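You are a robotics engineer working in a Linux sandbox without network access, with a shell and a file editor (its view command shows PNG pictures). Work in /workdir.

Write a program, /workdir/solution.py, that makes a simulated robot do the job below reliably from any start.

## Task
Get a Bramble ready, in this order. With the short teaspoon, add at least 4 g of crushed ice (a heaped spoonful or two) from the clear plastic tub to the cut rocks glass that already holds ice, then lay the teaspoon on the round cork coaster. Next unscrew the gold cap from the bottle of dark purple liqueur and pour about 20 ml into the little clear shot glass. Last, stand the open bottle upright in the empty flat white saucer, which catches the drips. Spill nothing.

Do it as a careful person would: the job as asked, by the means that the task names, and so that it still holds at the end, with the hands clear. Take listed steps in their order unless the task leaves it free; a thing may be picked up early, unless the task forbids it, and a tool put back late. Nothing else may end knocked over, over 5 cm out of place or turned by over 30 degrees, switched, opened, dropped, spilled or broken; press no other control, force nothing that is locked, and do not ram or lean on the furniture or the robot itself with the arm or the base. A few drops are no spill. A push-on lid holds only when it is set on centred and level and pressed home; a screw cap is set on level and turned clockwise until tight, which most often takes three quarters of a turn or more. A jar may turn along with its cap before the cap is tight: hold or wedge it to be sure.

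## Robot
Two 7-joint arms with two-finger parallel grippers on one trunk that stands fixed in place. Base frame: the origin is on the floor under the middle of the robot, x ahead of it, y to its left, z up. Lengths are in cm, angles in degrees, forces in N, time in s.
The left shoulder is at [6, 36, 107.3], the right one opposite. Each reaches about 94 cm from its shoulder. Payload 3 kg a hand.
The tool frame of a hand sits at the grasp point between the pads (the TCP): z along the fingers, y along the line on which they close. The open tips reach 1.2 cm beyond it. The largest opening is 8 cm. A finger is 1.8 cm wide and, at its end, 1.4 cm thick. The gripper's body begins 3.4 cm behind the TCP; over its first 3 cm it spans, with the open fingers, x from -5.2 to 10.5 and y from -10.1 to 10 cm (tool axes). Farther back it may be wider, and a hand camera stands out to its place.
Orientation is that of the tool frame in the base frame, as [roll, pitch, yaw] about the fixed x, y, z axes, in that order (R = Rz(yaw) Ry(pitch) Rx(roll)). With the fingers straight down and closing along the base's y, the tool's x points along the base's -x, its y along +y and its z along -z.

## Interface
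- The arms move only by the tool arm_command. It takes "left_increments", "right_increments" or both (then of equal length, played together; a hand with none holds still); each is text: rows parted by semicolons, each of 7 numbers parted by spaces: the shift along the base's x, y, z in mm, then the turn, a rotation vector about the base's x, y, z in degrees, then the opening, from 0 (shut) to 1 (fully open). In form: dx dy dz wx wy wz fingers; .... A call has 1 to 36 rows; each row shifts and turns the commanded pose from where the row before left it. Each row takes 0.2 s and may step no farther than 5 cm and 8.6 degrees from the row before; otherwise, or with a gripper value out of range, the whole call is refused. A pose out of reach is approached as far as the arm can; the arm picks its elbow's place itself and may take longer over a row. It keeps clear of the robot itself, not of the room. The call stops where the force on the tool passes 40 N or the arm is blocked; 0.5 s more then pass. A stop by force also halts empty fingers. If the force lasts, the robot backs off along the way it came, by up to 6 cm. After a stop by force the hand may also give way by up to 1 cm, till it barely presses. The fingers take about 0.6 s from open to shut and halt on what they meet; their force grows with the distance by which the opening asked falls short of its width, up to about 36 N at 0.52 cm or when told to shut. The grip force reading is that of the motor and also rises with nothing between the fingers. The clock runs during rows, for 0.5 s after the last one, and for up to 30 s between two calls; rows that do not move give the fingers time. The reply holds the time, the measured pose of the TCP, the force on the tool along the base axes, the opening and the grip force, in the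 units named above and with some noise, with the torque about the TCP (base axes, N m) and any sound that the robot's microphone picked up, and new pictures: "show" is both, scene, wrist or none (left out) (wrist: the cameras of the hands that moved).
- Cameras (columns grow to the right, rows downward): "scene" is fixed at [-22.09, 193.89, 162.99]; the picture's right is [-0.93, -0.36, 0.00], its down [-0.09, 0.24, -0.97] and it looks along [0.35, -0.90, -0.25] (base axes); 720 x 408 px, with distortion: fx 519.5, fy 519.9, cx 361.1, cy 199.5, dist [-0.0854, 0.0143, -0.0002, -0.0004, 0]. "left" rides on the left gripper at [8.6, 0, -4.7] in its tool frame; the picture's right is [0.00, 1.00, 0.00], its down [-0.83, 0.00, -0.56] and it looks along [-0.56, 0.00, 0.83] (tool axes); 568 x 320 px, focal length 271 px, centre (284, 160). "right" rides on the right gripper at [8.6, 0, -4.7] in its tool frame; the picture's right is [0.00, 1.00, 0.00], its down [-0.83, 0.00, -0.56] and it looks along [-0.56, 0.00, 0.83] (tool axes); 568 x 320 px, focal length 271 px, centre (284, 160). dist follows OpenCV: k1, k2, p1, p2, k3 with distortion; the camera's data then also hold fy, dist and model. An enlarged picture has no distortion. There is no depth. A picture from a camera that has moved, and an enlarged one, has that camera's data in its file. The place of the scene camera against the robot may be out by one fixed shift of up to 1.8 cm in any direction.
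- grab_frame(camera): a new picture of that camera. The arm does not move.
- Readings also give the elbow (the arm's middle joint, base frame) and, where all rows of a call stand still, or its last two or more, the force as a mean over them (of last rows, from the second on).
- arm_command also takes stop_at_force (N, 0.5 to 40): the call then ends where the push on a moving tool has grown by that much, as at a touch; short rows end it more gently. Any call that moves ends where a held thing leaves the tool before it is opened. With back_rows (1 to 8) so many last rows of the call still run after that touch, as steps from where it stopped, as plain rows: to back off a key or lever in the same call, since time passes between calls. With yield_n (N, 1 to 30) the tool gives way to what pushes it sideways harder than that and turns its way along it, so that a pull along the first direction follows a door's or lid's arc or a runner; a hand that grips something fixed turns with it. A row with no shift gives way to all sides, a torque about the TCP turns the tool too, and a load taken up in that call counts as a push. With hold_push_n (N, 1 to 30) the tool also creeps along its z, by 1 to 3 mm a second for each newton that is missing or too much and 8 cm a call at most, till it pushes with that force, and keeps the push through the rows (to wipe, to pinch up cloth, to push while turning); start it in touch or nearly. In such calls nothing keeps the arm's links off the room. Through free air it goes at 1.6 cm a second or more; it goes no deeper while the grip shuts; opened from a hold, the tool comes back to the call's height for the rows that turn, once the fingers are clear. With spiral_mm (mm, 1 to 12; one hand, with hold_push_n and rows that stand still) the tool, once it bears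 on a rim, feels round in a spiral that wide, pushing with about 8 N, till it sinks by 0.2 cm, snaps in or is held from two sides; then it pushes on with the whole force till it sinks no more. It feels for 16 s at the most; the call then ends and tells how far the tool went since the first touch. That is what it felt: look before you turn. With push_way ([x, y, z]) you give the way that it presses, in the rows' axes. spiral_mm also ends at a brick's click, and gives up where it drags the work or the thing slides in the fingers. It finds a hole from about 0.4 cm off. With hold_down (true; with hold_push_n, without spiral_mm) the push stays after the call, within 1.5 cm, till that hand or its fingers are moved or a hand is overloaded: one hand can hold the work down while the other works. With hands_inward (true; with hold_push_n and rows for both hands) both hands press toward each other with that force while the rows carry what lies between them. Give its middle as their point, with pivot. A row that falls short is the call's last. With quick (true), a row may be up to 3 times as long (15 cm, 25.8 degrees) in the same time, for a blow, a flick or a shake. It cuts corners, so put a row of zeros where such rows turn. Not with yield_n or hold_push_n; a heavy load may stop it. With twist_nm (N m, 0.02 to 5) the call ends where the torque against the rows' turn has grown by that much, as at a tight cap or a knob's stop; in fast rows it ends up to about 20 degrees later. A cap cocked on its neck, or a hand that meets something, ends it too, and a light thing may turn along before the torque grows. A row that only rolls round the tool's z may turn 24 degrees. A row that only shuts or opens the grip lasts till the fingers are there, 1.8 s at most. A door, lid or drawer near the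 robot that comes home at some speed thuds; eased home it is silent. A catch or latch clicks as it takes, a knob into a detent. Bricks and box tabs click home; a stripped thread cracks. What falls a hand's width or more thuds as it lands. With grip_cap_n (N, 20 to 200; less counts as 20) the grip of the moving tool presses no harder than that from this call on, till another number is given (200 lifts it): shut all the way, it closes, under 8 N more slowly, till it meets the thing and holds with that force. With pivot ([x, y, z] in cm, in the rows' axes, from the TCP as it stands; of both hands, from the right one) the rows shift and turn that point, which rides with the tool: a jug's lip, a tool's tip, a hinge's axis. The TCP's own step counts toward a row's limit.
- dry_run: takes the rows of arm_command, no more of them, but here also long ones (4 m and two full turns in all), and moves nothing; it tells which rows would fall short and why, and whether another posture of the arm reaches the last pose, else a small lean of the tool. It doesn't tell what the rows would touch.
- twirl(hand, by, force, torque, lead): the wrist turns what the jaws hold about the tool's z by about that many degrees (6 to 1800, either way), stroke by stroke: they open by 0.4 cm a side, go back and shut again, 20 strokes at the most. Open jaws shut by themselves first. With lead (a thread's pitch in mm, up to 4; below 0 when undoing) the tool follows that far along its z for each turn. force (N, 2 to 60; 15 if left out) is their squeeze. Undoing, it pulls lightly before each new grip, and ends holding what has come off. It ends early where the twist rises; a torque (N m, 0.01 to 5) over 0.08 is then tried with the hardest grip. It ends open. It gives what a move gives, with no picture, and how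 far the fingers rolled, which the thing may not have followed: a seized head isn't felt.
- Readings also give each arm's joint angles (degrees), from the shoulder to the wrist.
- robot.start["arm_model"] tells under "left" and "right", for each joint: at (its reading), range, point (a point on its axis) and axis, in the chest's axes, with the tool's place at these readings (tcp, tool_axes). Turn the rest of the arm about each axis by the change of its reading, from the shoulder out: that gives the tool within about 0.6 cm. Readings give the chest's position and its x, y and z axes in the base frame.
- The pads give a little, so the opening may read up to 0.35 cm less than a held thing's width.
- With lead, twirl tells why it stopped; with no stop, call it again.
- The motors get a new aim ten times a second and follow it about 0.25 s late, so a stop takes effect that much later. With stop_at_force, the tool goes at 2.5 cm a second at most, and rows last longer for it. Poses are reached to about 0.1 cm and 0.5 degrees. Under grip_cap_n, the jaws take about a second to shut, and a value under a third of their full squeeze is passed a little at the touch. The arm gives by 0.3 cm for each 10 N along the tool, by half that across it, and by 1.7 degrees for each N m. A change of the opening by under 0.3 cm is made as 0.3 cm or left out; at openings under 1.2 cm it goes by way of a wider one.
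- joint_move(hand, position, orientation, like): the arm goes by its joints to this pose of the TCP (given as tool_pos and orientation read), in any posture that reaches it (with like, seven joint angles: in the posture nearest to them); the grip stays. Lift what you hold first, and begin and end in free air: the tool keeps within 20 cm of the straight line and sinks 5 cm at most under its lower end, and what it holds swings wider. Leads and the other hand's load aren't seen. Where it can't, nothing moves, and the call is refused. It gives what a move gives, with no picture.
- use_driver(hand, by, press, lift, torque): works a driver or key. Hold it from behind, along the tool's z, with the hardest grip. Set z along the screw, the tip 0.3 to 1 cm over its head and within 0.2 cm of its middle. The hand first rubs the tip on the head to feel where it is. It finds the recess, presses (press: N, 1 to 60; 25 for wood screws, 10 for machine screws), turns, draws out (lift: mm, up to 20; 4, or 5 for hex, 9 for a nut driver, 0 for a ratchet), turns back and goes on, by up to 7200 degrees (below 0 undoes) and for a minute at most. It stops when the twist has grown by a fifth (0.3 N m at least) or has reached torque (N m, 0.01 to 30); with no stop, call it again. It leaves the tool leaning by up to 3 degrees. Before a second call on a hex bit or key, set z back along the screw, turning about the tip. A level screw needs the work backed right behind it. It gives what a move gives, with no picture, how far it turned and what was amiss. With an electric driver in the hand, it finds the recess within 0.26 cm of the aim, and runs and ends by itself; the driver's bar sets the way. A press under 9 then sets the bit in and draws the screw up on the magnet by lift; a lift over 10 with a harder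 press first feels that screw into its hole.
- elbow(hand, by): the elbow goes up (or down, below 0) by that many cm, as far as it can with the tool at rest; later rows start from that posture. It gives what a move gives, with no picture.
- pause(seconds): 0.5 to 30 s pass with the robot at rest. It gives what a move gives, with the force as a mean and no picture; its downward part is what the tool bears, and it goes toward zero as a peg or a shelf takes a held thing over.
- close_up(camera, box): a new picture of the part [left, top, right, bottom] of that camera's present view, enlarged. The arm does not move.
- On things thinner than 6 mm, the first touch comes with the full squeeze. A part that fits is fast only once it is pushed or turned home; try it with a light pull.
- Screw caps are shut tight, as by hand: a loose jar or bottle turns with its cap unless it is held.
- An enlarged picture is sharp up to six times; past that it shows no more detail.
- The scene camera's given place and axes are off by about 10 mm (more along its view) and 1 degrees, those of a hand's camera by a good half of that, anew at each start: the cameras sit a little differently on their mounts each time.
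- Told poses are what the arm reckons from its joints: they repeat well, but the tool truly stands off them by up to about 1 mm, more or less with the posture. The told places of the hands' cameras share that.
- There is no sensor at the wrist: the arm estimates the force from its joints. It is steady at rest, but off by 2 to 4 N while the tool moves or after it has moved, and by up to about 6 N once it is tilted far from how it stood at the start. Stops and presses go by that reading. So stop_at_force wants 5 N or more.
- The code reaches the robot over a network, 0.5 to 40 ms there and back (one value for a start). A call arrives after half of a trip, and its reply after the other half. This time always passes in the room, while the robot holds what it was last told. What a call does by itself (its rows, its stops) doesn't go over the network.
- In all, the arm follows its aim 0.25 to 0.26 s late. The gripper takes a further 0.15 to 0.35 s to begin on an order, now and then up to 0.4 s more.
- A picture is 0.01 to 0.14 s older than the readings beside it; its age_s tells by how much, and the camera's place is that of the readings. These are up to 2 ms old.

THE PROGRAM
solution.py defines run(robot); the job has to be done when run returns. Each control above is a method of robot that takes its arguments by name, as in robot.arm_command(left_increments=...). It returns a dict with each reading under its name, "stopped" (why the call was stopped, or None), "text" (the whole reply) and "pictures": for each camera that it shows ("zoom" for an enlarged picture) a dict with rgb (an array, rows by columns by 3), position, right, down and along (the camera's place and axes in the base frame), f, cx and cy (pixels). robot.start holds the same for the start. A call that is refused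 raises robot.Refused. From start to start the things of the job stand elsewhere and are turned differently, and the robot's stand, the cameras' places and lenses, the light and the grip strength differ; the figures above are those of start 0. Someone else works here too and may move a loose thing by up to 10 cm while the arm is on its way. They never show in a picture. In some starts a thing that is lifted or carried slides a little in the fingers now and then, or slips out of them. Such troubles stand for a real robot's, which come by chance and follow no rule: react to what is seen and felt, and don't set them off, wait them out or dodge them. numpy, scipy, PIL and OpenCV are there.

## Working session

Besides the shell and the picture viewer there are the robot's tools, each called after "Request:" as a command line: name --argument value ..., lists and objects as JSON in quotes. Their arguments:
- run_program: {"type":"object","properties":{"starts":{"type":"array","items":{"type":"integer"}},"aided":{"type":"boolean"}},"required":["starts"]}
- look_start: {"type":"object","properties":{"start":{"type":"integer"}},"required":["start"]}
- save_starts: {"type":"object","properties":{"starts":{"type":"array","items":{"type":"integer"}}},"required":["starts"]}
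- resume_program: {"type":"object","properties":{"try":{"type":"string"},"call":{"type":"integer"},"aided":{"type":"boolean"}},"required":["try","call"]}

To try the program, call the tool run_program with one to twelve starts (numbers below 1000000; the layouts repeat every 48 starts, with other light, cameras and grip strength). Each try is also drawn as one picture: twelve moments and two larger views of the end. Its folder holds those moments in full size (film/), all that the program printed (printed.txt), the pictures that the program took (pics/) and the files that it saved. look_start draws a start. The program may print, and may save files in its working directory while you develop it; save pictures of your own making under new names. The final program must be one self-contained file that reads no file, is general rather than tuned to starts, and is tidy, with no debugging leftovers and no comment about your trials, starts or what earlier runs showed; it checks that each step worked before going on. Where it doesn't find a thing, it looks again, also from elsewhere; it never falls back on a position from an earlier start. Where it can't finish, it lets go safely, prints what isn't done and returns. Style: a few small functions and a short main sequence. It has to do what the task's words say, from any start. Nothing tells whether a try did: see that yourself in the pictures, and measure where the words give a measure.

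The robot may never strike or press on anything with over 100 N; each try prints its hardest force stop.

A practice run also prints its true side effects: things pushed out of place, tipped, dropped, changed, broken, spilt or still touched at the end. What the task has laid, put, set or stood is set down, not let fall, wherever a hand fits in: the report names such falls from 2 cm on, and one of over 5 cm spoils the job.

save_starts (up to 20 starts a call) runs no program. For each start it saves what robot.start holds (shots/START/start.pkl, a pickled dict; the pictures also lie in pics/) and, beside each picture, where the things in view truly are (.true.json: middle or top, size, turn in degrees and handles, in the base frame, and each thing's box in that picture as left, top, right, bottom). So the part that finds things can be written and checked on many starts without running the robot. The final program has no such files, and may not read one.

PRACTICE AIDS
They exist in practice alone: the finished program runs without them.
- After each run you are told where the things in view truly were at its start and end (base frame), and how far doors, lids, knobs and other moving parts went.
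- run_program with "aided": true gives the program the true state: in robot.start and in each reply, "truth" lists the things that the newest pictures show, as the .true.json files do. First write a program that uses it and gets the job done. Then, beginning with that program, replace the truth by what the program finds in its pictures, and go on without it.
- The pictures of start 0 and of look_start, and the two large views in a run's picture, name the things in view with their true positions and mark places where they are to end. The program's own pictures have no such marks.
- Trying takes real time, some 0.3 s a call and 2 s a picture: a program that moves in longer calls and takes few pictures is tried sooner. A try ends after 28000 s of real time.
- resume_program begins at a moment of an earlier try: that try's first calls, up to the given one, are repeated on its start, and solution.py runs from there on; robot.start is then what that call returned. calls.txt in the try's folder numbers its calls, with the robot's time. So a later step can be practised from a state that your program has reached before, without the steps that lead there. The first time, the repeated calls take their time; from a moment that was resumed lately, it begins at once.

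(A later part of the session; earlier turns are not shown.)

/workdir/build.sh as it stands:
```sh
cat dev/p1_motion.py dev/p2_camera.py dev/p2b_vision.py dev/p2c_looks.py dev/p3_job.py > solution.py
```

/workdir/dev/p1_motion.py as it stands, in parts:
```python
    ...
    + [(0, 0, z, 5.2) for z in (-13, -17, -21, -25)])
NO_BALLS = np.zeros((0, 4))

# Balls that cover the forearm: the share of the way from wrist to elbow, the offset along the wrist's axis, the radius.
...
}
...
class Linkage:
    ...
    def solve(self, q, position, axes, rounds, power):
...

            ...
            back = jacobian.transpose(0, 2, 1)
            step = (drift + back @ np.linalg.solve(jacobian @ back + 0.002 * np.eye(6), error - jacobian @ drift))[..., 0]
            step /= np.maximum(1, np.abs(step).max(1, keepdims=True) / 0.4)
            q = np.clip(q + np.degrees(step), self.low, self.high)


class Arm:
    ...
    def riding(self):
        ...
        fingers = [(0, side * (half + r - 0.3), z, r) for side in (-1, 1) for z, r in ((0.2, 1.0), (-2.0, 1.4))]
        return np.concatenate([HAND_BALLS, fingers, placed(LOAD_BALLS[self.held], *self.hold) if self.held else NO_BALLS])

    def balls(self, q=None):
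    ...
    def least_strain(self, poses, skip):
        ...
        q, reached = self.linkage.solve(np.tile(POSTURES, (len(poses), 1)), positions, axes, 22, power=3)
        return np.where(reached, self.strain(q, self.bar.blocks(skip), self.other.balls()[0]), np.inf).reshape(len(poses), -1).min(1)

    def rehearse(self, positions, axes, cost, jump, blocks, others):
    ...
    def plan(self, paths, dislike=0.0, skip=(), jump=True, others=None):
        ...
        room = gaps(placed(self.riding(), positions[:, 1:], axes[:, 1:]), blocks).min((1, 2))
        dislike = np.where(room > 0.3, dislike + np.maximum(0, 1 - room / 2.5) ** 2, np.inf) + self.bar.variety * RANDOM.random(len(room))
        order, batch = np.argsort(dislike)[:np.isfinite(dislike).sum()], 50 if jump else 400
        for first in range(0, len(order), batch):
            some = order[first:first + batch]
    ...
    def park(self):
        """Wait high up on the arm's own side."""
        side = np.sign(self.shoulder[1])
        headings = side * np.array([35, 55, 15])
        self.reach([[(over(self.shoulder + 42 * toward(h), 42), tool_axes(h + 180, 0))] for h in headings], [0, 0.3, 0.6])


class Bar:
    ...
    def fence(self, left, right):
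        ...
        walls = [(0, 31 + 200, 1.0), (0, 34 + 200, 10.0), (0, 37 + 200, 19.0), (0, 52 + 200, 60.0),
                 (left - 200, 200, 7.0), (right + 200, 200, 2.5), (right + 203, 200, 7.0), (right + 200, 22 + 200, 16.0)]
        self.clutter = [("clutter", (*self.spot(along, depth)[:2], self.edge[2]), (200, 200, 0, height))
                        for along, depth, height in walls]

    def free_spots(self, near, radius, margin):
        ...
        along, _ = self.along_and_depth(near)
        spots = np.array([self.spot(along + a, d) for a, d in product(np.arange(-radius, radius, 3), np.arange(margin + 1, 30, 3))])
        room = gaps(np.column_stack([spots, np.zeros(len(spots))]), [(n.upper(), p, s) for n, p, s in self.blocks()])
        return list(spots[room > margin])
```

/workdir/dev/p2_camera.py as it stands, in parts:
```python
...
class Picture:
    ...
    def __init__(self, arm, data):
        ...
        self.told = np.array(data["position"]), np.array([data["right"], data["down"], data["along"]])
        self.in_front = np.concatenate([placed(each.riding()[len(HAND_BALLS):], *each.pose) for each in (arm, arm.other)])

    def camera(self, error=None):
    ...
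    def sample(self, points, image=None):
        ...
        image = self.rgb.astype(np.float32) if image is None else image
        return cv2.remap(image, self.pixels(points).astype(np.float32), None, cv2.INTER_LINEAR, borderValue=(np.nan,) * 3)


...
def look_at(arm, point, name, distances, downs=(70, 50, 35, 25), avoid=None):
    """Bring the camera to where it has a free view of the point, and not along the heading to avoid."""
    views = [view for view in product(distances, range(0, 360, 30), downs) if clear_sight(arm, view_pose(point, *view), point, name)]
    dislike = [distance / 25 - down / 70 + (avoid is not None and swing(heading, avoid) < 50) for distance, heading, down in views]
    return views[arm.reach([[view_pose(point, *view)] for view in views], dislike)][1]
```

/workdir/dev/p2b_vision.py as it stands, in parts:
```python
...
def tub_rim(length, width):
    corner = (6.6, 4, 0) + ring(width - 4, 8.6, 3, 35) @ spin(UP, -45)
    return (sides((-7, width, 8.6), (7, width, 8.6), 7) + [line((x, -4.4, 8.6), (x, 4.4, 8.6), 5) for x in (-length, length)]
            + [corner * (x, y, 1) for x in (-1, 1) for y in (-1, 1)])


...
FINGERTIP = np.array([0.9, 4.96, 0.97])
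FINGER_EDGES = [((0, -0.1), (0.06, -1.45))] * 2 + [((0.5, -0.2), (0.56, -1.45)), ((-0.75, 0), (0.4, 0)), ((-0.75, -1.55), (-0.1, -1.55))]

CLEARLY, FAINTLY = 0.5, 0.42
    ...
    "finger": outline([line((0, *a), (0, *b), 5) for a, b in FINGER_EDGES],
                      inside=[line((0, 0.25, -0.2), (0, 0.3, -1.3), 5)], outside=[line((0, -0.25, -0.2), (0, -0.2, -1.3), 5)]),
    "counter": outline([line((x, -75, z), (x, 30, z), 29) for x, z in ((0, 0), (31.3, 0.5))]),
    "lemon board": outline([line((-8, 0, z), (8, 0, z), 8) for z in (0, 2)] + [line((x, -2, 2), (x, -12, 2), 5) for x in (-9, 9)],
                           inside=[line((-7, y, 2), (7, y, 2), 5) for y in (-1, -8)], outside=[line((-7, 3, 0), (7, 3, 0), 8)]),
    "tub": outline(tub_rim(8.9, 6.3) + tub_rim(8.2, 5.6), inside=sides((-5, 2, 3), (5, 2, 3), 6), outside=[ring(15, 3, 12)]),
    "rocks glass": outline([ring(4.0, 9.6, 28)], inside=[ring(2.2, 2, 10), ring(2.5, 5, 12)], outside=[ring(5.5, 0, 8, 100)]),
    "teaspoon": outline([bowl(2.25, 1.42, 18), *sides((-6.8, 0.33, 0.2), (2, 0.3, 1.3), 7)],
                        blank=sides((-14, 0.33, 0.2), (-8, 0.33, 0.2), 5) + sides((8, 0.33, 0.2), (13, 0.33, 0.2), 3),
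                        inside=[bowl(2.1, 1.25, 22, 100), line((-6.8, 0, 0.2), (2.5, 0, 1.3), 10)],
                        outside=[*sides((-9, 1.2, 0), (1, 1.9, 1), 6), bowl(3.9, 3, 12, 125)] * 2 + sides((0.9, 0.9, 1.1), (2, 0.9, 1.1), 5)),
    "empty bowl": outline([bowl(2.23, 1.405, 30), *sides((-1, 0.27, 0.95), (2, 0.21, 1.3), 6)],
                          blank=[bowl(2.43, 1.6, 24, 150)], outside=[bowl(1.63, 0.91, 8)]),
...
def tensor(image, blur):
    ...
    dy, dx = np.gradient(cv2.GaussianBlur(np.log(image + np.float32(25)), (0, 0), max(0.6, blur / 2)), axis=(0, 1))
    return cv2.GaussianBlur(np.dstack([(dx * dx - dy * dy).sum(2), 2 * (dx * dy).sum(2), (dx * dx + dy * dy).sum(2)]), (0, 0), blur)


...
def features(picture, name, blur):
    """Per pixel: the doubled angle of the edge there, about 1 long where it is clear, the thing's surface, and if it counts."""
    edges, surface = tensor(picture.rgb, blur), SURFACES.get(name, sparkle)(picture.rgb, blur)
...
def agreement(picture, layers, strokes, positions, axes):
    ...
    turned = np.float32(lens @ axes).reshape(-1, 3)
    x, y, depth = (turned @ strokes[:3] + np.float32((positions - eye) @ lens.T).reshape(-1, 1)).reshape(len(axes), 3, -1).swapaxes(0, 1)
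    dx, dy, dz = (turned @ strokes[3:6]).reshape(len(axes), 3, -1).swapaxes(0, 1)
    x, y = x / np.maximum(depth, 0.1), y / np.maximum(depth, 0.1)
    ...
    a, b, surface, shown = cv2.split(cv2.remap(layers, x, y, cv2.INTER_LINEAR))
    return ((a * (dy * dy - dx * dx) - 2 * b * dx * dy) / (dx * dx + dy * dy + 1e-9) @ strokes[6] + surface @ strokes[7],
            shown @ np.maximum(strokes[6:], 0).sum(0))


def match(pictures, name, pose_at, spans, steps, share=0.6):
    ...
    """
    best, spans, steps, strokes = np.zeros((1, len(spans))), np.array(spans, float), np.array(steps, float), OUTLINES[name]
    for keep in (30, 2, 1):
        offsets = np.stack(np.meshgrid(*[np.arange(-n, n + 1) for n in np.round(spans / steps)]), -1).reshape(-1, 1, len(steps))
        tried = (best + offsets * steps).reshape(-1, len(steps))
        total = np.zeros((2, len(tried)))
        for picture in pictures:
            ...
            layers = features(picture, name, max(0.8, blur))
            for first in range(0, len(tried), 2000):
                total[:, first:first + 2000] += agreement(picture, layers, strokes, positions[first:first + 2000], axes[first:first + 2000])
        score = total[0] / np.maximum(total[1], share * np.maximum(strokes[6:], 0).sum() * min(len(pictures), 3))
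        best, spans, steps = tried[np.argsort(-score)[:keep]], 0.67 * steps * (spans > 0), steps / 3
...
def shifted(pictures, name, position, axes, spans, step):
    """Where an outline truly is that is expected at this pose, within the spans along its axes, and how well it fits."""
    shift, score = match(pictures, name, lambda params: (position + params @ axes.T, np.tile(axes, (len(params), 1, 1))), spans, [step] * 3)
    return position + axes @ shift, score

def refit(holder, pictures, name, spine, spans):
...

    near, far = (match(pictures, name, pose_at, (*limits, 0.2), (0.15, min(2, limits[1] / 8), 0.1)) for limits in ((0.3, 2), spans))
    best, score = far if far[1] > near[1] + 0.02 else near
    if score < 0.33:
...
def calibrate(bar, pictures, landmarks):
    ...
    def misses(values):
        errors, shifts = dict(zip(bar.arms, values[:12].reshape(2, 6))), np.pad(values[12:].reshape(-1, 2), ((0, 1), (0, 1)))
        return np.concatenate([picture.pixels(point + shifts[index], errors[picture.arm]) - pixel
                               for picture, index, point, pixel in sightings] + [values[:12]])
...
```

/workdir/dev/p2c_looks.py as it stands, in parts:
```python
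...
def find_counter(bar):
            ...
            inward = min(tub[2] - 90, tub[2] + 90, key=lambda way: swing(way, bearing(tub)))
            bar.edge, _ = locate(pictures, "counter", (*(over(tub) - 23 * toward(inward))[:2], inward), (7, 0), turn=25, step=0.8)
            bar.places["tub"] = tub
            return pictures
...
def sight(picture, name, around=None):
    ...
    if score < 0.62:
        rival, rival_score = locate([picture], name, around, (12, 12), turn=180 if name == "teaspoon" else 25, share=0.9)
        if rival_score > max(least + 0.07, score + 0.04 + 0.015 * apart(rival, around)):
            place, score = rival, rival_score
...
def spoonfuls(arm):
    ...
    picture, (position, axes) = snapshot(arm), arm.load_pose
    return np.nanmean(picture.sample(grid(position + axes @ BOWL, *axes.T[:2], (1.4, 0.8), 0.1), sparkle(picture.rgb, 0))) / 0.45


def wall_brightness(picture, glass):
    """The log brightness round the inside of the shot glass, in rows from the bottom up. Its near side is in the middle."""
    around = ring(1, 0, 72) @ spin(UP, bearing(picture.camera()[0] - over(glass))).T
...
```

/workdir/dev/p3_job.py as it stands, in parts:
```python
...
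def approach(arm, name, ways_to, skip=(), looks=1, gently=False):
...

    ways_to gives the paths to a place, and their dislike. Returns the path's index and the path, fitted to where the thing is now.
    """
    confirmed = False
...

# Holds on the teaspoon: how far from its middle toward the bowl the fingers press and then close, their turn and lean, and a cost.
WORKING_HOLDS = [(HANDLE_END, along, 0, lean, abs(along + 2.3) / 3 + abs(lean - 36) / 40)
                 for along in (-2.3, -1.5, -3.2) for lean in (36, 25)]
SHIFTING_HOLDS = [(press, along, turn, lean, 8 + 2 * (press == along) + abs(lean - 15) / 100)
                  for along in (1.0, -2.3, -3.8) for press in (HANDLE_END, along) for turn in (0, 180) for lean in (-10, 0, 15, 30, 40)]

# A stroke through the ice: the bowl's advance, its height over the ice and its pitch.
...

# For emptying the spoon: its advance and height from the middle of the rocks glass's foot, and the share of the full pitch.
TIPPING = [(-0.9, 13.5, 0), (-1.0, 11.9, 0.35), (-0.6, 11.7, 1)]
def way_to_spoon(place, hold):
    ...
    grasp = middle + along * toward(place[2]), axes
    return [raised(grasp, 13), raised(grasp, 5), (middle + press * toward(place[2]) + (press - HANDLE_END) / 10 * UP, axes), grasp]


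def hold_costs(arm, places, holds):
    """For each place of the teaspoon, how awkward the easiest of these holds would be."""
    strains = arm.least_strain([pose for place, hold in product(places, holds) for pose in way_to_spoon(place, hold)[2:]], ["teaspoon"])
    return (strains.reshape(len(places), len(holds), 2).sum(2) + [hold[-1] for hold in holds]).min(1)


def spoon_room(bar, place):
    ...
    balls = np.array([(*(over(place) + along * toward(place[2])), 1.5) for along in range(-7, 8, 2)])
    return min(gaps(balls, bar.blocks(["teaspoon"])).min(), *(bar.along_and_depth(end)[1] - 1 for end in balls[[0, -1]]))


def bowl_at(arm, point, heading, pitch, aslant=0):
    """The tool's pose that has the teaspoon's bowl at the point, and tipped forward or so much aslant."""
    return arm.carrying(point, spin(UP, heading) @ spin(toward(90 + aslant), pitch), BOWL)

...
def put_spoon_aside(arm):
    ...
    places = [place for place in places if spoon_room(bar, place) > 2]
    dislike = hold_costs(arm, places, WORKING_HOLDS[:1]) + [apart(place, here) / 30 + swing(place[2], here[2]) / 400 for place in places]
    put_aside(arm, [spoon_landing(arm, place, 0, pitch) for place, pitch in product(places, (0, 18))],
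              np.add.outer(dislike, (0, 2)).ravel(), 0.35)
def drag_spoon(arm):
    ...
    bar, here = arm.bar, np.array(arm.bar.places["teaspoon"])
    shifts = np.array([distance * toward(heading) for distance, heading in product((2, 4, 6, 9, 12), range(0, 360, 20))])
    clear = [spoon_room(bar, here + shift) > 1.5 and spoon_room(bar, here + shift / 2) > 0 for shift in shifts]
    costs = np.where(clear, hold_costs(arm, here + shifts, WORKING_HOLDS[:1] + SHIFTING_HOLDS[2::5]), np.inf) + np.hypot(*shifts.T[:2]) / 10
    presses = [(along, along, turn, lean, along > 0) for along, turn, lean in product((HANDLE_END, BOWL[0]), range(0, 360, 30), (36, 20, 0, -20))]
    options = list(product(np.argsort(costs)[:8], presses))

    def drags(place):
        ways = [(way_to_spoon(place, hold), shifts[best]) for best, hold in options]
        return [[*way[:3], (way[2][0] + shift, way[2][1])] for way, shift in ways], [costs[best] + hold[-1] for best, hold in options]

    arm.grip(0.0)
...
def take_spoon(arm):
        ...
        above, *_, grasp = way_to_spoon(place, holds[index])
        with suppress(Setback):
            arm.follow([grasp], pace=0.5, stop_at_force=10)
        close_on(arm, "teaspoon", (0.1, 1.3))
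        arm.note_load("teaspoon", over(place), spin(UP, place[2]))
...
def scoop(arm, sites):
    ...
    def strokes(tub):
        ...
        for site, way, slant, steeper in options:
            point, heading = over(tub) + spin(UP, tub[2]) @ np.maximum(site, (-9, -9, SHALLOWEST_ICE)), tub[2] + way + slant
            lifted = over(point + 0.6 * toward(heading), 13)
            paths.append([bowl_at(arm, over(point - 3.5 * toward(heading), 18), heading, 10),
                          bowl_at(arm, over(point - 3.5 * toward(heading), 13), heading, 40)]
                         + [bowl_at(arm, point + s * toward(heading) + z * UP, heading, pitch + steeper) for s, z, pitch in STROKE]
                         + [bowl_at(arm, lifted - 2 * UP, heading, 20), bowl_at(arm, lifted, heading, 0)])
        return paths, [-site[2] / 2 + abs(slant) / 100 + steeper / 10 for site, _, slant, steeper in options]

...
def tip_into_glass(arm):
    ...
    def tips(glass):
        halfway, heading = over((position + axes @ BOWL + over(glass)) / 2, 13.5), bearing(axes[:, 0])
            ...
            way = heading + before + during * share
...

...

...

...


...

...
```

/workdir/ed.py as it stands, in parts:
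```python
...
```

```bash
cd /workdir && cp -r dev dev_bak6 && python3 - <<'E'
from ed import sub
sub('dev/p1_motion.py',
("""            step = (drift + back @ np.linalg.solve(jacobian @ back + 0.002 * np.eye(6), error - jacobian @ drift))[..., 0]
""","""            damped = jacobian @ back + 0.002 * np.eye(6)
            step = (drift + back @ np.linalg.solve(damped, error - jacobian @ drift))[..., 0]
"""),
("""        return np.concatenate([HAND_BALLS, fingers, placed(LOAD_BALLS[self.held], *self.hold) if self.held else NO_BALLS])
""","""        load = placed(LOAD_BALLS[self.held], *self.hold) if self.held else np.zeros((0, 4))
        return np.concatenate([HAND_BALLS, fingers, load])
"""),
("NO_BALLS = np.zeros((0, 4))\n",""),
("""        return np.where(reached, self.strain(q, self.bar.blocks(skip), self.other.balls()[0]), np.inf).reshape(len(poses), -1).min(1)
""","""        strains = np.where(reached, self.strain(q, self.bar.blocks(skip), self.other.balls()[0]), np.inf)
        return strains.reshape(len(poses), -1).min(1)
"""),
("""        dislike = np.where(room > 0.3, dislike + np.maximum(0, 1 - room / 2.5) ** 2, np.inf) + self.bar.variety * RANDOM.random(len(room))
""","""        dislike = np.where(room > 0.3, dislike + np.maximum(0, 1 - room / 2.5) ** 2, np.inf)
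        dislike += self.bar.variety * RANDOM.random(len(room))
"""),
("""        side = np.sign(self.shoulder[1])
        headings = side * np.array([35, 55, 15])
        self.reach([[(over(self.shoulder + 42 * toward(h), 42), tool_axes(h + 180, 0))] for h in headings], [0, 0.3, 0.6])
""","""        headings = np.sign(self.shoulder[1]) * np.array([35, 55, 15])
        paths = [[(over(self.shoulder + 42 * toward(heading), 42), tool_axes(heading + 180, 0))] for heading in headings]
        self.reach(paths, [0, 0.3, 0.6])
""".replace("heading)","way)").replace("heading +","way +").replace("for heading in","for way in")),
("""                 (left - 200, 200, 7.0), (right + 200, 200, 2.5), (right + 203, 200, 7.0), (right + 200, 22 + 200, 16.0)]
""","""                 (left - 200, 200, 7.0),
                 (right + 200, 200, 2.5), (right + 203, 200, 7.0), (right + 200, 22 + 200, 16.0)]
"""),
("""        spots = np.array([self.spot(along + a, d) for a, d in product(np.arange(-radius, radius, 3), np.arange(margin + 1, 30, 3))])
""","""        spots = np.array([self.spot(along + shift, depth)
                          for shift, depth in product(np.arange(-radius, radius, 3), np.arange(margin + 1, 30, 3))])
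"""),
("""        room = gaps(np.column_stack([spots, np.zeros(len(spots))]), [(n.upper(), p, s) for n, p, s in self.blocks()])
""","""        solids = [("solid", place, shape) for _, place, shape in self.blocks()]
        room = gaps(np.column_stack([spots, np.zeros(len(spots))]), solids)
"""),
)
sub('dev/p2_camera.py',
("""        self.in_front = np.concatenate([placed(each.riding()[len(HAND_BALLS):], *each.pose) for each in (arm, arm.other)])
""","""        self.in_front = np.concatenate([placed(each.riding()[len(HAND_BALLS):], *each.pose) for each in arm.bar.arms])
""") if False else ("""        self.in_front = np.concatenate([placed(each.riding()[len(HAND_BALLS):], *each.pose) for each in (arm, arm.other)])
""","""        self.in_front = np.vstack([placed(each.riding()[len(HAND_BALLS):], *each.pose) for each in (arm, arm.other)])
"""),
("""        return cv2.remap(image, self.pixels(points).astype(np.float32), None, cv2.INTER_LINEAR, borderValue=(np.nan,) * 3)
""","""        return cv2.remap(image, np.float32(self.pixels(points)), None, cv2.INTER_LINEAR, borderValue=(np.nan,) * 3)
"""),
("""    views = [view for view in product(distances, range(0, 360, 30), downs) if clear_sight(arm, view_pose(point, *view), point, name)]
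    dislike = [distance / 25 - down / 70 + (avoid is not None and swing(heading, avoid) < 50) for distance, heading, down in views]
""","""    views = [view for view in product(distances, range(0, 360, 30), downs)
             if clear_sight(arm, view_pose(point, *view), point, name)]
    dislike = [distance / 25 - down / 70 + (avoid is not None and swing(heading, avoid) < 50)
               for distance, heading, down in views]
"""),
)
sub('dev/p2b_vision.py',
("""    return (sides((-7, width, 8.6), (7, width, 8.6), 7) + [line((x, -4.4, 8.6), (x, 4.4, 8.6), 5) for x in (-length, length)]
""","""    return (sides((-7, width, 8.6), (7, width, 8.6), 7)
            + [line((x, -4.4, 8.6), (x, 4.4, 8.6), 5) for x in (-length, length)]
"""),
("""FINGER_EDGES = [((0, -0.1), (0.06, -1.45))] * 2 + [((0.5, -0.2), (0.56, -1.45)), ((-0.75, 0), (0.4, 0)), ((-0.75, -1.55), (-0.1, -1.55))]
""","""FINGER_EDGES = ([((0, -0.1), (0.06, -1.45))] * 2
                + [((0.5, -0.2), (0.56, -1.45)), ((-0.75, 0), (0.4, 0)), ((-0.75, -1.55), (-0.1, -1.55))])
"""),
("""(0, 0.3, -1.3), 5)], outside=""","""(0, 0.3, -1.3), 5)],
                      outside="""),
("""for z in (0, 2)] + [line((x, -2, 2)""","""for z in (0, 2)]
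                           + [line((x, -2, 2)"""),
("""for y in (-1, -8)], outside=""","""for y in (-1, -8)],
                           outside="""),
("""tub_rim(8.2, 5.6), inside=""","""tub_rim(8.2, 5.6),
                   inside="""),
("""[ring(4.0, 9.6, 28)], inside=""","""[ring(4.0, 9.6, 28)],
                           inside="""),
("""bowl(3.9, 3, 12, 125)] * 2 + sides(""","""bowl(3.9, 3, 12, 125)] * 2
                        + sides("""),
("""    return cv2.GaussianBlur(np.dstack([(dx * dx - dy * dy).sum(2), 2 * (dx * dy).sum(2), (dx * dx + dy * dy).sum(2)]), (0, 0), blur)
""","""    parts = np.dstack([(dx * dx - dy * dy).sum(2), 2 * (dx * dy).sum(2), (dx * dx + dy * dy).sum(2)])
    return cv2.GaussianBlur(parts, (0, 0), blur)
"""),
('''"""Per pixel: the doubled angle of the edge there, about 1 long where it is clear, the thing's surface, and if it counts."""''',
 '''"""Per pixel: the edge's doubled angle (about 1 long where it is clear), the thing's surface, and if it counts."""'''),
("""    x, y, depth = (turned @ strokes[:3] + np.float32((positions - eye) @ lens.T).reshape(-1, 1)).reshape(len(axes), 3, -1).swapaxes(0, 1)
""","""    origins = np.float32((positions - eye) @ lens.T).reshape(-1, 1)
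    x, y, depth = (turned @ strokes[:3] + origins).reshape(len(axes), 3, -1).swapaxes(0, 1)
"""),
("""    return ((a * (dy * dy - dx * dx) - 2 * b * dx * dy) / (dx * dx + dy * dy + 1e-9) @ strokes[6] + surface @ strokes[7],
            shown @ np.maximum(strokes[6:], 0).sum(0))
""","""    aligned = (a * (dy * dy - dx * dx) - 2 * b * dx * dy) / (dx * dx + dy * dy + 1e-9)
    return aligned @ strokes[6] + surface @ strokes[7], shown @ np.maximum(strokes[6:], 0).sum(0)
"""),
("""    best, spans, steps, strokes = np.zeros((1, len(spans))), np.array(spans, float), np.array(steps, float), OUTLINES[name]
""","""    best, strokes = np.zeros((1, len(spans))), OUTLINES[name]
    spans, steps = np.array(spans, float), np.array(steps, float)
"""),
("""        offsets = np.stack(np.meshgrid(*[np.arange(-n, n + 1) for n in np.round(spans / steps)]), -1).reshape(-1, 1, len(steps))
        tried = (best + offsets * steps).reshape(-1, len(steps))
""","""        offsets = np.stack(np.meshgrid(*[np.arange(-n, n + 1) for n in np.round(spans / steps)]), -1)
        tried = (best + offsets.reshape(-1, 1, len(steps)) * steps).reshape(-1, len(steps))
"""),
("""            for first in range(0, len(tried), 2000):
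                total[:, first:first + 2000] += agreement(picture, layers, strokes, positions[first:first + 2000], axes[first:first + 2000])
""","""            for some in (slice(first, first + 2000) for first in range(0, len(tried), 2000)):
                total[:, some] += agreement(picture, layers, strokes, positions[some], axes[some])
"""),
('''    """Where an outline truly is that is expected at this pose, within the spans along its axes, and how well it fits."""
    shift, score = match(pictures, name, lambda params: (position + params @ axes.T, np.tile(axes, (len(params), 1, 1))), spans, [step] * 3)
''','''    """Where an outline expected at this pose truly is, within the spans along its axes, and how well it fits."""
    def pose_at(params):
        return position + params @ axes.T, np.tile(axes, (len(params), 1, 1))

    shift, score = match(pictures, name, pose_at, spans, [step] * 3)
'''),
("""min(2, limits[1] / 8), 0.1)) for limits""","""min(2, limits[1] / 8), 0.1))
                 for limits"""),
("""        errors, shifts = dict(zip(bar.arms, values[:12].reshape(2, 6))), np.pad(values[12:].reshape(-1, 2), ((0, 1), (0, 1)))
""","""        errors = dict(zip(bar.arms, values[:12].reshape(2, 6)))
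        shifts = np.pad(values[12:].reshape(-1, 2), ((0, 1), (0, 1)))
"""),
)
sub('dev/p2c_looks.py',
("""            bar.edge, _ = locate(pictures, "counter", (*(over(tub) - 23 * toward(inward))[:2], inward), (7, 0), turn=25, step=0.8)
""","""            guess = (*(over(tub) - 23 * toward(inward))[:2], inward)
            bar.edge, _ = locate(pictures, "counter", guess, (7, 0), turn=25, step=0.8)
"""),
("""        rival, rival_score = locate([picture], name, around, (12, 12), turn=180 if name == "teaspoon" else 25, share=0.9)
""","""        turn = 180 if name == "teaspoon" else 25
        rival, rival_score = locate([picture], name, around, (12, 12), turn, share=0.9)
"""),
("""    return np.nanmean(picture.sample(grid(position + axes @ BOWL, *axes.T[:2], (1.4, 0.8), 0.1), sparkle(picture.rgb, 0))) / 0.45
""","""    points = grid(position + axes @ BOWL, *axes.T[:2], (1.4, 0.8), 0.1)
    return np.nanmean(picture.sample(points, sparkle(picture.rgb, 0))) / 0.45
"""),
('''"""The log brightness round the inside of the shot glass, in rows from the bottom up. Its near side is in the middle."""''',
 '''"""The log brightness round the inside of the shot glass: rows from the bottom up, the near side in the middle."""'''),
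)
sub('dev/p3_job.py',
("""and their dislike. Returns the path's""","""and their dislike.
    Returns the path's"""),
("""# Holds on the teaspoon: how far from its middle toward the bowl the fingers press and then close, their turn and lean, and a cost.""",
 """# Holds on the teaspoon: how far from its middle toward the bowl the fingers press and then close,
# their turn and lean, and a cost."""),
("""for press in (HANDLE_END, along) for turn in""","""for press in (HANDLE_END, along)
                  for turn in"""),
("""# For emptying the spoon: its advance and height from the middle of the rocks glass's foot, and the share of the full pitch.""",
 """# For emptying the spoon: its advance and height from the middle of the rocks glass's foot, and its share of the pitch."""),
("""    return [raised(grasp, 13), raised(grasp, 5), (middle + press * toward(place[2]) + (press - HANDLE_END) / 10 * UP, axes), grasp]
""","""    pressing = middle + press * toward(place[2]) + (press - HANDLE_END) / 10 * UP, axes
    return [raised(grasp, 13), raised(grasp, 5), pressing, grasp]
"""),
("""    strains = arm.least_strain([pose for place, hold in product(places, holds) for pose in way_to_spoon(place, hold)[2:]], ["teaspoon"])
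    return (strains.reshape(len(places), len(holds), 2).sum(2) + [hold[-1] for hold in holds]).min(1)
""","""    poses = [pose for place, hold in product(places, holds) for pose in way_to_spoon(place, hold)[2:]]
    strains = arm.least_strain(poses, ["teaspoon"]).reshape(len(places), len(holds), 2)
    return (strains.sum(2) + [hold[-1] for hold in holds]).min(1)
"""),
("""    return min(gaps(balls, bar.blocks(["teaspoon"])).min(), *(bar.along_and_depth(end)[1] - 1 for end in balls[[0, -1]]))
""","""    from_edge = min(bar.along_and_depth(end)[1] - 1 for end in balls[[0, -1]])
    return min(gaps(balls, bar.blocks(["teaspoon"])).min(), from_edge)
"""),
("""    dislike = hold_costs(arm, places, WORKING_HOLDS[:1]) + [apart(place, here) / 30 + swing(place[2], here[2]) / 400 for place in places]
""","""    detours = [apart(place, here) / 30 + swing(place[2], here[2]) / 400 for place in places]
    dislike = hold_costs(arm, places, WORKING_HOLDS[:1]) + detours
"""),
("""    shifts = np.array([distance * toward(heading) for distance, heading in product((2, 4, 6, 9, 12), range(0, 360, 20))])
""","""    shifts = np.array([distance * toward(way) for distance, way in product((2, 4, 6, 9, 12), range(0, 360, 20))])
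"""),
("""    costs = np.where(clear, hold_costs(arm, here + shifts, WORKING_HOLDS[:1] + SHIFTING_HOLDS[2::5]), np.inf) + np.hypot(*shifts.T[:2]) / 10
    presses = [(along, along, turn, lean, along > 0) for along, turn, lean in product((HANDLE_END, BOWL[0]), range(0, 360, 30), (36, 20, 0, -20))]
""","""    costs = hold_costs(arm, here + shifts, WORKING_HOLDS[:1] + SHIFTING_HOLDS[2::5])
    costs = np.where(clear, costs + np.hypot(*shifts.T[:2]) / 10, np.inf)
    presses = [(along, along, turn, lean, along > 0)
               for along, turn, lean in product((HANDLE_END, BOWL[0]), range(0, 360, 30), (36, 20, 0, -20))]
"""),
("""        return [[*way[:3], (way[2][0] + shift, way[2][1])] for way, shift in ways], [costs[best] + hold[-1] for best, hold in options]
""","""        return ([[*way[:3], (way[2][0] + shift, way[2][1])] for way, shift in ways],
                [costs[best] + hold[-1] for best, hold in options])
"""),
("""            point, heading = over(tub) + spin(UP, tub[2]) @ np.maximum(site, (-9, -9, SHALLOWEST_ICE)), tub[2] + way + slant
            lifted = over(point + 0.6 * toward(heading), 13)
            paths.append([bowl_at(arm, over(point - 3.5 * toward(heading), 18), heading, 10),
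                          bowl_at(arm, over(point - 3.5 * toward(heading), 13), heading, 40)]
                         + [bowl_at(arm, point + s * toward(heading) + z * UP, heading, pitch + steeper) for s, z, pitch in STROKE]
                         + [bowl_at(arm, lifted - 2 * UP, heading, 20), bowl_at(arm, lifted, heading, 0)])
""","""            point = over(tub) + spin(UP, tub[2]) @ np.maximum(site, (-9, -9, SHALLOWEST_ICE))
            ahead = toward(tub[2] + way + slant)
            stations = ([(over(point - 3.5 * ahead, 18), 10), (over(point - 3.5 * ahead, 13), 40)]
                        + [(point + advance * ahead + up * UP, pitch + steeper) for advance, up, pitch in STROKE]
                        + [(over(point + 0.6 * ahead, 11), 20), (over(point + 0.6 * ahead, 13), 0)])
            paths.append([bowl_at(arm, station, bearing(ahead), pitch) for station, pitch in stations])
"""),
("""            path.append(bowl_at(arm, over(glass, height) + advance * toward(way + aslant), way, share * (85 - flatter), aslant))
""","""            point = over(glass, height) + advance * toward(way + aslant)
            path.append(bowl_at(arm, point, way, share * (85 - flatter), aslant))
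"""),
("""[:2], heading), 0.5, pitch) for heading, pitch in options]""","""[:2], heading), 0.5, pitch)
                 for heading, pitch in options]"""),
("""    for (spot, cost), height, turn, early in product(zip(spots, dislike), (4.5, 8, CARRY_HEIGHT), range(-160, 161, 20), (0, 0.6)):
""","""    ways = product(zip(spots, dislike), (4.5, 8, CARRY_HEIGHT), range(-160, 161, 20), (0, 0.6))
    for (spot, cost), height, turn, early in ways:
"""),
("""    with suppress(Setback):
        arm.follow([(position - back * toward(bearing(axes[:, 2])) + up * UP, axes) for back, up in ((2.5, 2), (6, 4), (9, 9))], pace=1.5)
""","""    ahead = toward(bearing(axes[:, 2]))
    with suppress(Setback):
        arm.follow([(position - back * ahead + up * UP, axes) for back, up in ((2.5, 2), (6, 4), (9, 9))], pace=1.5)
"""),
("""(10, 0), (1.5, 0))] for heading, turn in options]""","""(10, 0), (1.5, 0))]
                for heading, turn in options]"""),
("""    spots = sorted((spot for spot in bar.free_spots(here, 60, 5) if apart(spot, helper.shoulder) < 64), key=lambda spot: apart(spot, here))[:30:3]
""","""    spots = [spot for spot in bar.free_spots(here, 60, 5) if apart(spot, helper.shoulder) < 64]
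    spots = sorted(spots, key=lambda spot: apart(spot, here))[:30:3]
"""),
("""    put_aside(arm, [(over(spot, 1.5 + lean / 40), tool_axes(bearing(spot - arm.shoulder) + turn, lean)) for spot, (turn, lean) in options],
              [(apart(spot, arm.shoulder) + apart(spot, arm.pose[0]) + lean) / 40 for spot, (_, lean) in options], 0.6)
""","""    poses = [(over(spot, 1.5 + lean / 40), tool_axes(bearing(spot - arm.shoulder) + turn, lean))
             for spot, (turn, lean) in options]
    dislike = [(apart(spot, arm.shoulder) + apart(spot, arm.pose[0]) + lean) / 40 for spot, (_, lean) in options]
    put_aside(arm, poses, dislike, 0.6)
"""),
("""    lip = over(glass, max(8.4, 2.4 + 22.3 * cosine + 3 * sine) + spare + lift) - toward(heading) * (0.3 + max(0, 60 - tilt) / 5)
""","""    height = max(8.4, 2.4 + 22.3 * cosine + 3 * sine) + spare + lift
    lip = over(glass, height) - toward(heading) * (0.3 + max(0, 60 - tilt) / 5)
"""),
("""    paths = [[upright(holder, over(here, CARRY_HEIGHT), here[2])]
             + [pouring_pose(holder, glass, way, tilt, lift) for tilt, lift in ((0, 9), (30, 5), (60, 1), (75, 0), (STEEPEST_TILT, 0))]
             for way in ways]
""","""    tilts = (0, 9), (30, 5), (60, 1), (75, 0), (STEEPEST_TILT, 0)
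    paths = [[upright(holder, over(here, CARRY_HEIGHT), here[2])]
             + [pouring_pose(holder, glass, way, tilt, lift) for tilt, lift in tilts] for way in ways]
"""),
("""        views = [view for view in product((22, 30, 42), range(0, 360, 15), (15, 25, 35))
                 if swing(view[1], heading) > 50 and clear_sight(""","""        views = [view for view in product((22, 30, 42), range(0, 360, 15), (15, 25, 35)) if swing(view[1], heading) > 50
                 and clear_sight("""),
("""        bar.depth_poured = min(liquid_depth(background - wall) or bar.depth_poured, bar.depth_poured + (9 if settled else 0.8))
""","""        depth = liquid_depth(background - wall) or bar.depth_poured
        bar.depth_poured = depth if settled else min(depth, bar.depth_poured + 0.8)
"""),
("""        if holder.play(holder.legs([pouring_pose(holder, glass, way, tilt + step)], pouring_pose(holder, glass, way, tilt))):
""","""        now, then = (pouring_pose(holder, glass, way, angle) for angle in (tilt, tilt + step))
        if holder.play(holder.legs([then], now)):
"""),
("""        except Setback as setback:
            print""","""        except (Setback, bar.robot.Refused) as setback:
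            print"""),
("""        with suppress(Setback):
            if arm.held == "bottle":""","""        with suppress(Setback, bar.robot.Refused):
            if arm.held == "bottle":"""),
)
E
bash build.sh; python3 -c "import ast;ast.parse(open('solution.py').read())"; awk 'length>120 {print FNR": "$0}' solution.py; wc -l solution.py; cat mockall.sh; grep -n "NO_BALLS" -r dev/*.py *.py | head
```

```text
1487 solution.py
export OMP_NUM_THREADS=1 OPENBLAS_NUM_THREADS=1
python3 dev/mock.py $@ $(seq 0 15) > /tmp/ma.txt & python3 dev/mock.py $@ $(seq 16 31) > /tmp/mb.txt; wait; cat /tmp/ma.txt /tmp/mb.txt > /tmp/mall.txt; grep -E "^[0-9]+ (ok|FAIL)" /tmp/mall.txt
```

```bash
cd /workdir && cp /tmp/mall.txt /tmp/mall_old.txt; timeout 570 bash mockall.sh | cut -c1-150
```

```text
0 ok 229 cpu 12 []
1 ok 261 cpu 20 []
2 ok 228 cpu 18 []
3 ok 246 cpu 27 []
4 ok 266 cpu 21 []
5 ok 262 cpu 22 []
6 ok 263 cpu 19 []
7 ok 269 cpu 23 []
8 ok 292 cpu 25 ['Setback: the left arm has no clear way.']
9 ok 265 cpu 16 []
10 ok 268 cpu 16 []
11 ok 230 cpu 12 []
12 ok 268 cpu 20 []
13 ok 229 cpu 12 []
14 ok 261 cpu 16 []
15 ok 230 cpu 12 []
16 ok 264 cpu 16 []
17 ok 259 cpu 20 []
18 ok 229 cpu 18 []
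19 ok 227 cpu 18 []
20 ok 230 cpu 17 []
21 ok 231 cpu 16 []
22 ok 267 cpu 20 []
23 ok 228 cpu 13 []
24 ok 262 cpu 16 []
25 ok 229 cpu 12 []
26 ok 261 cpu 14 []
27 ok 230 cpu 11 []
28 ok 261 cpu 15 []
29 ok 231 cpu 12 []
30 ok 231 cpu 13 []
31 ok 228 cpu 16 []
```

```bash
cd /workdir && bash build.sh && grep -n "truth\|open(\|pickle" solution.py; md5sum solution.py; cp solution.py final_v1.py
```

```text
596db0920ad860ad362b311b7c031a24  solution.py
```

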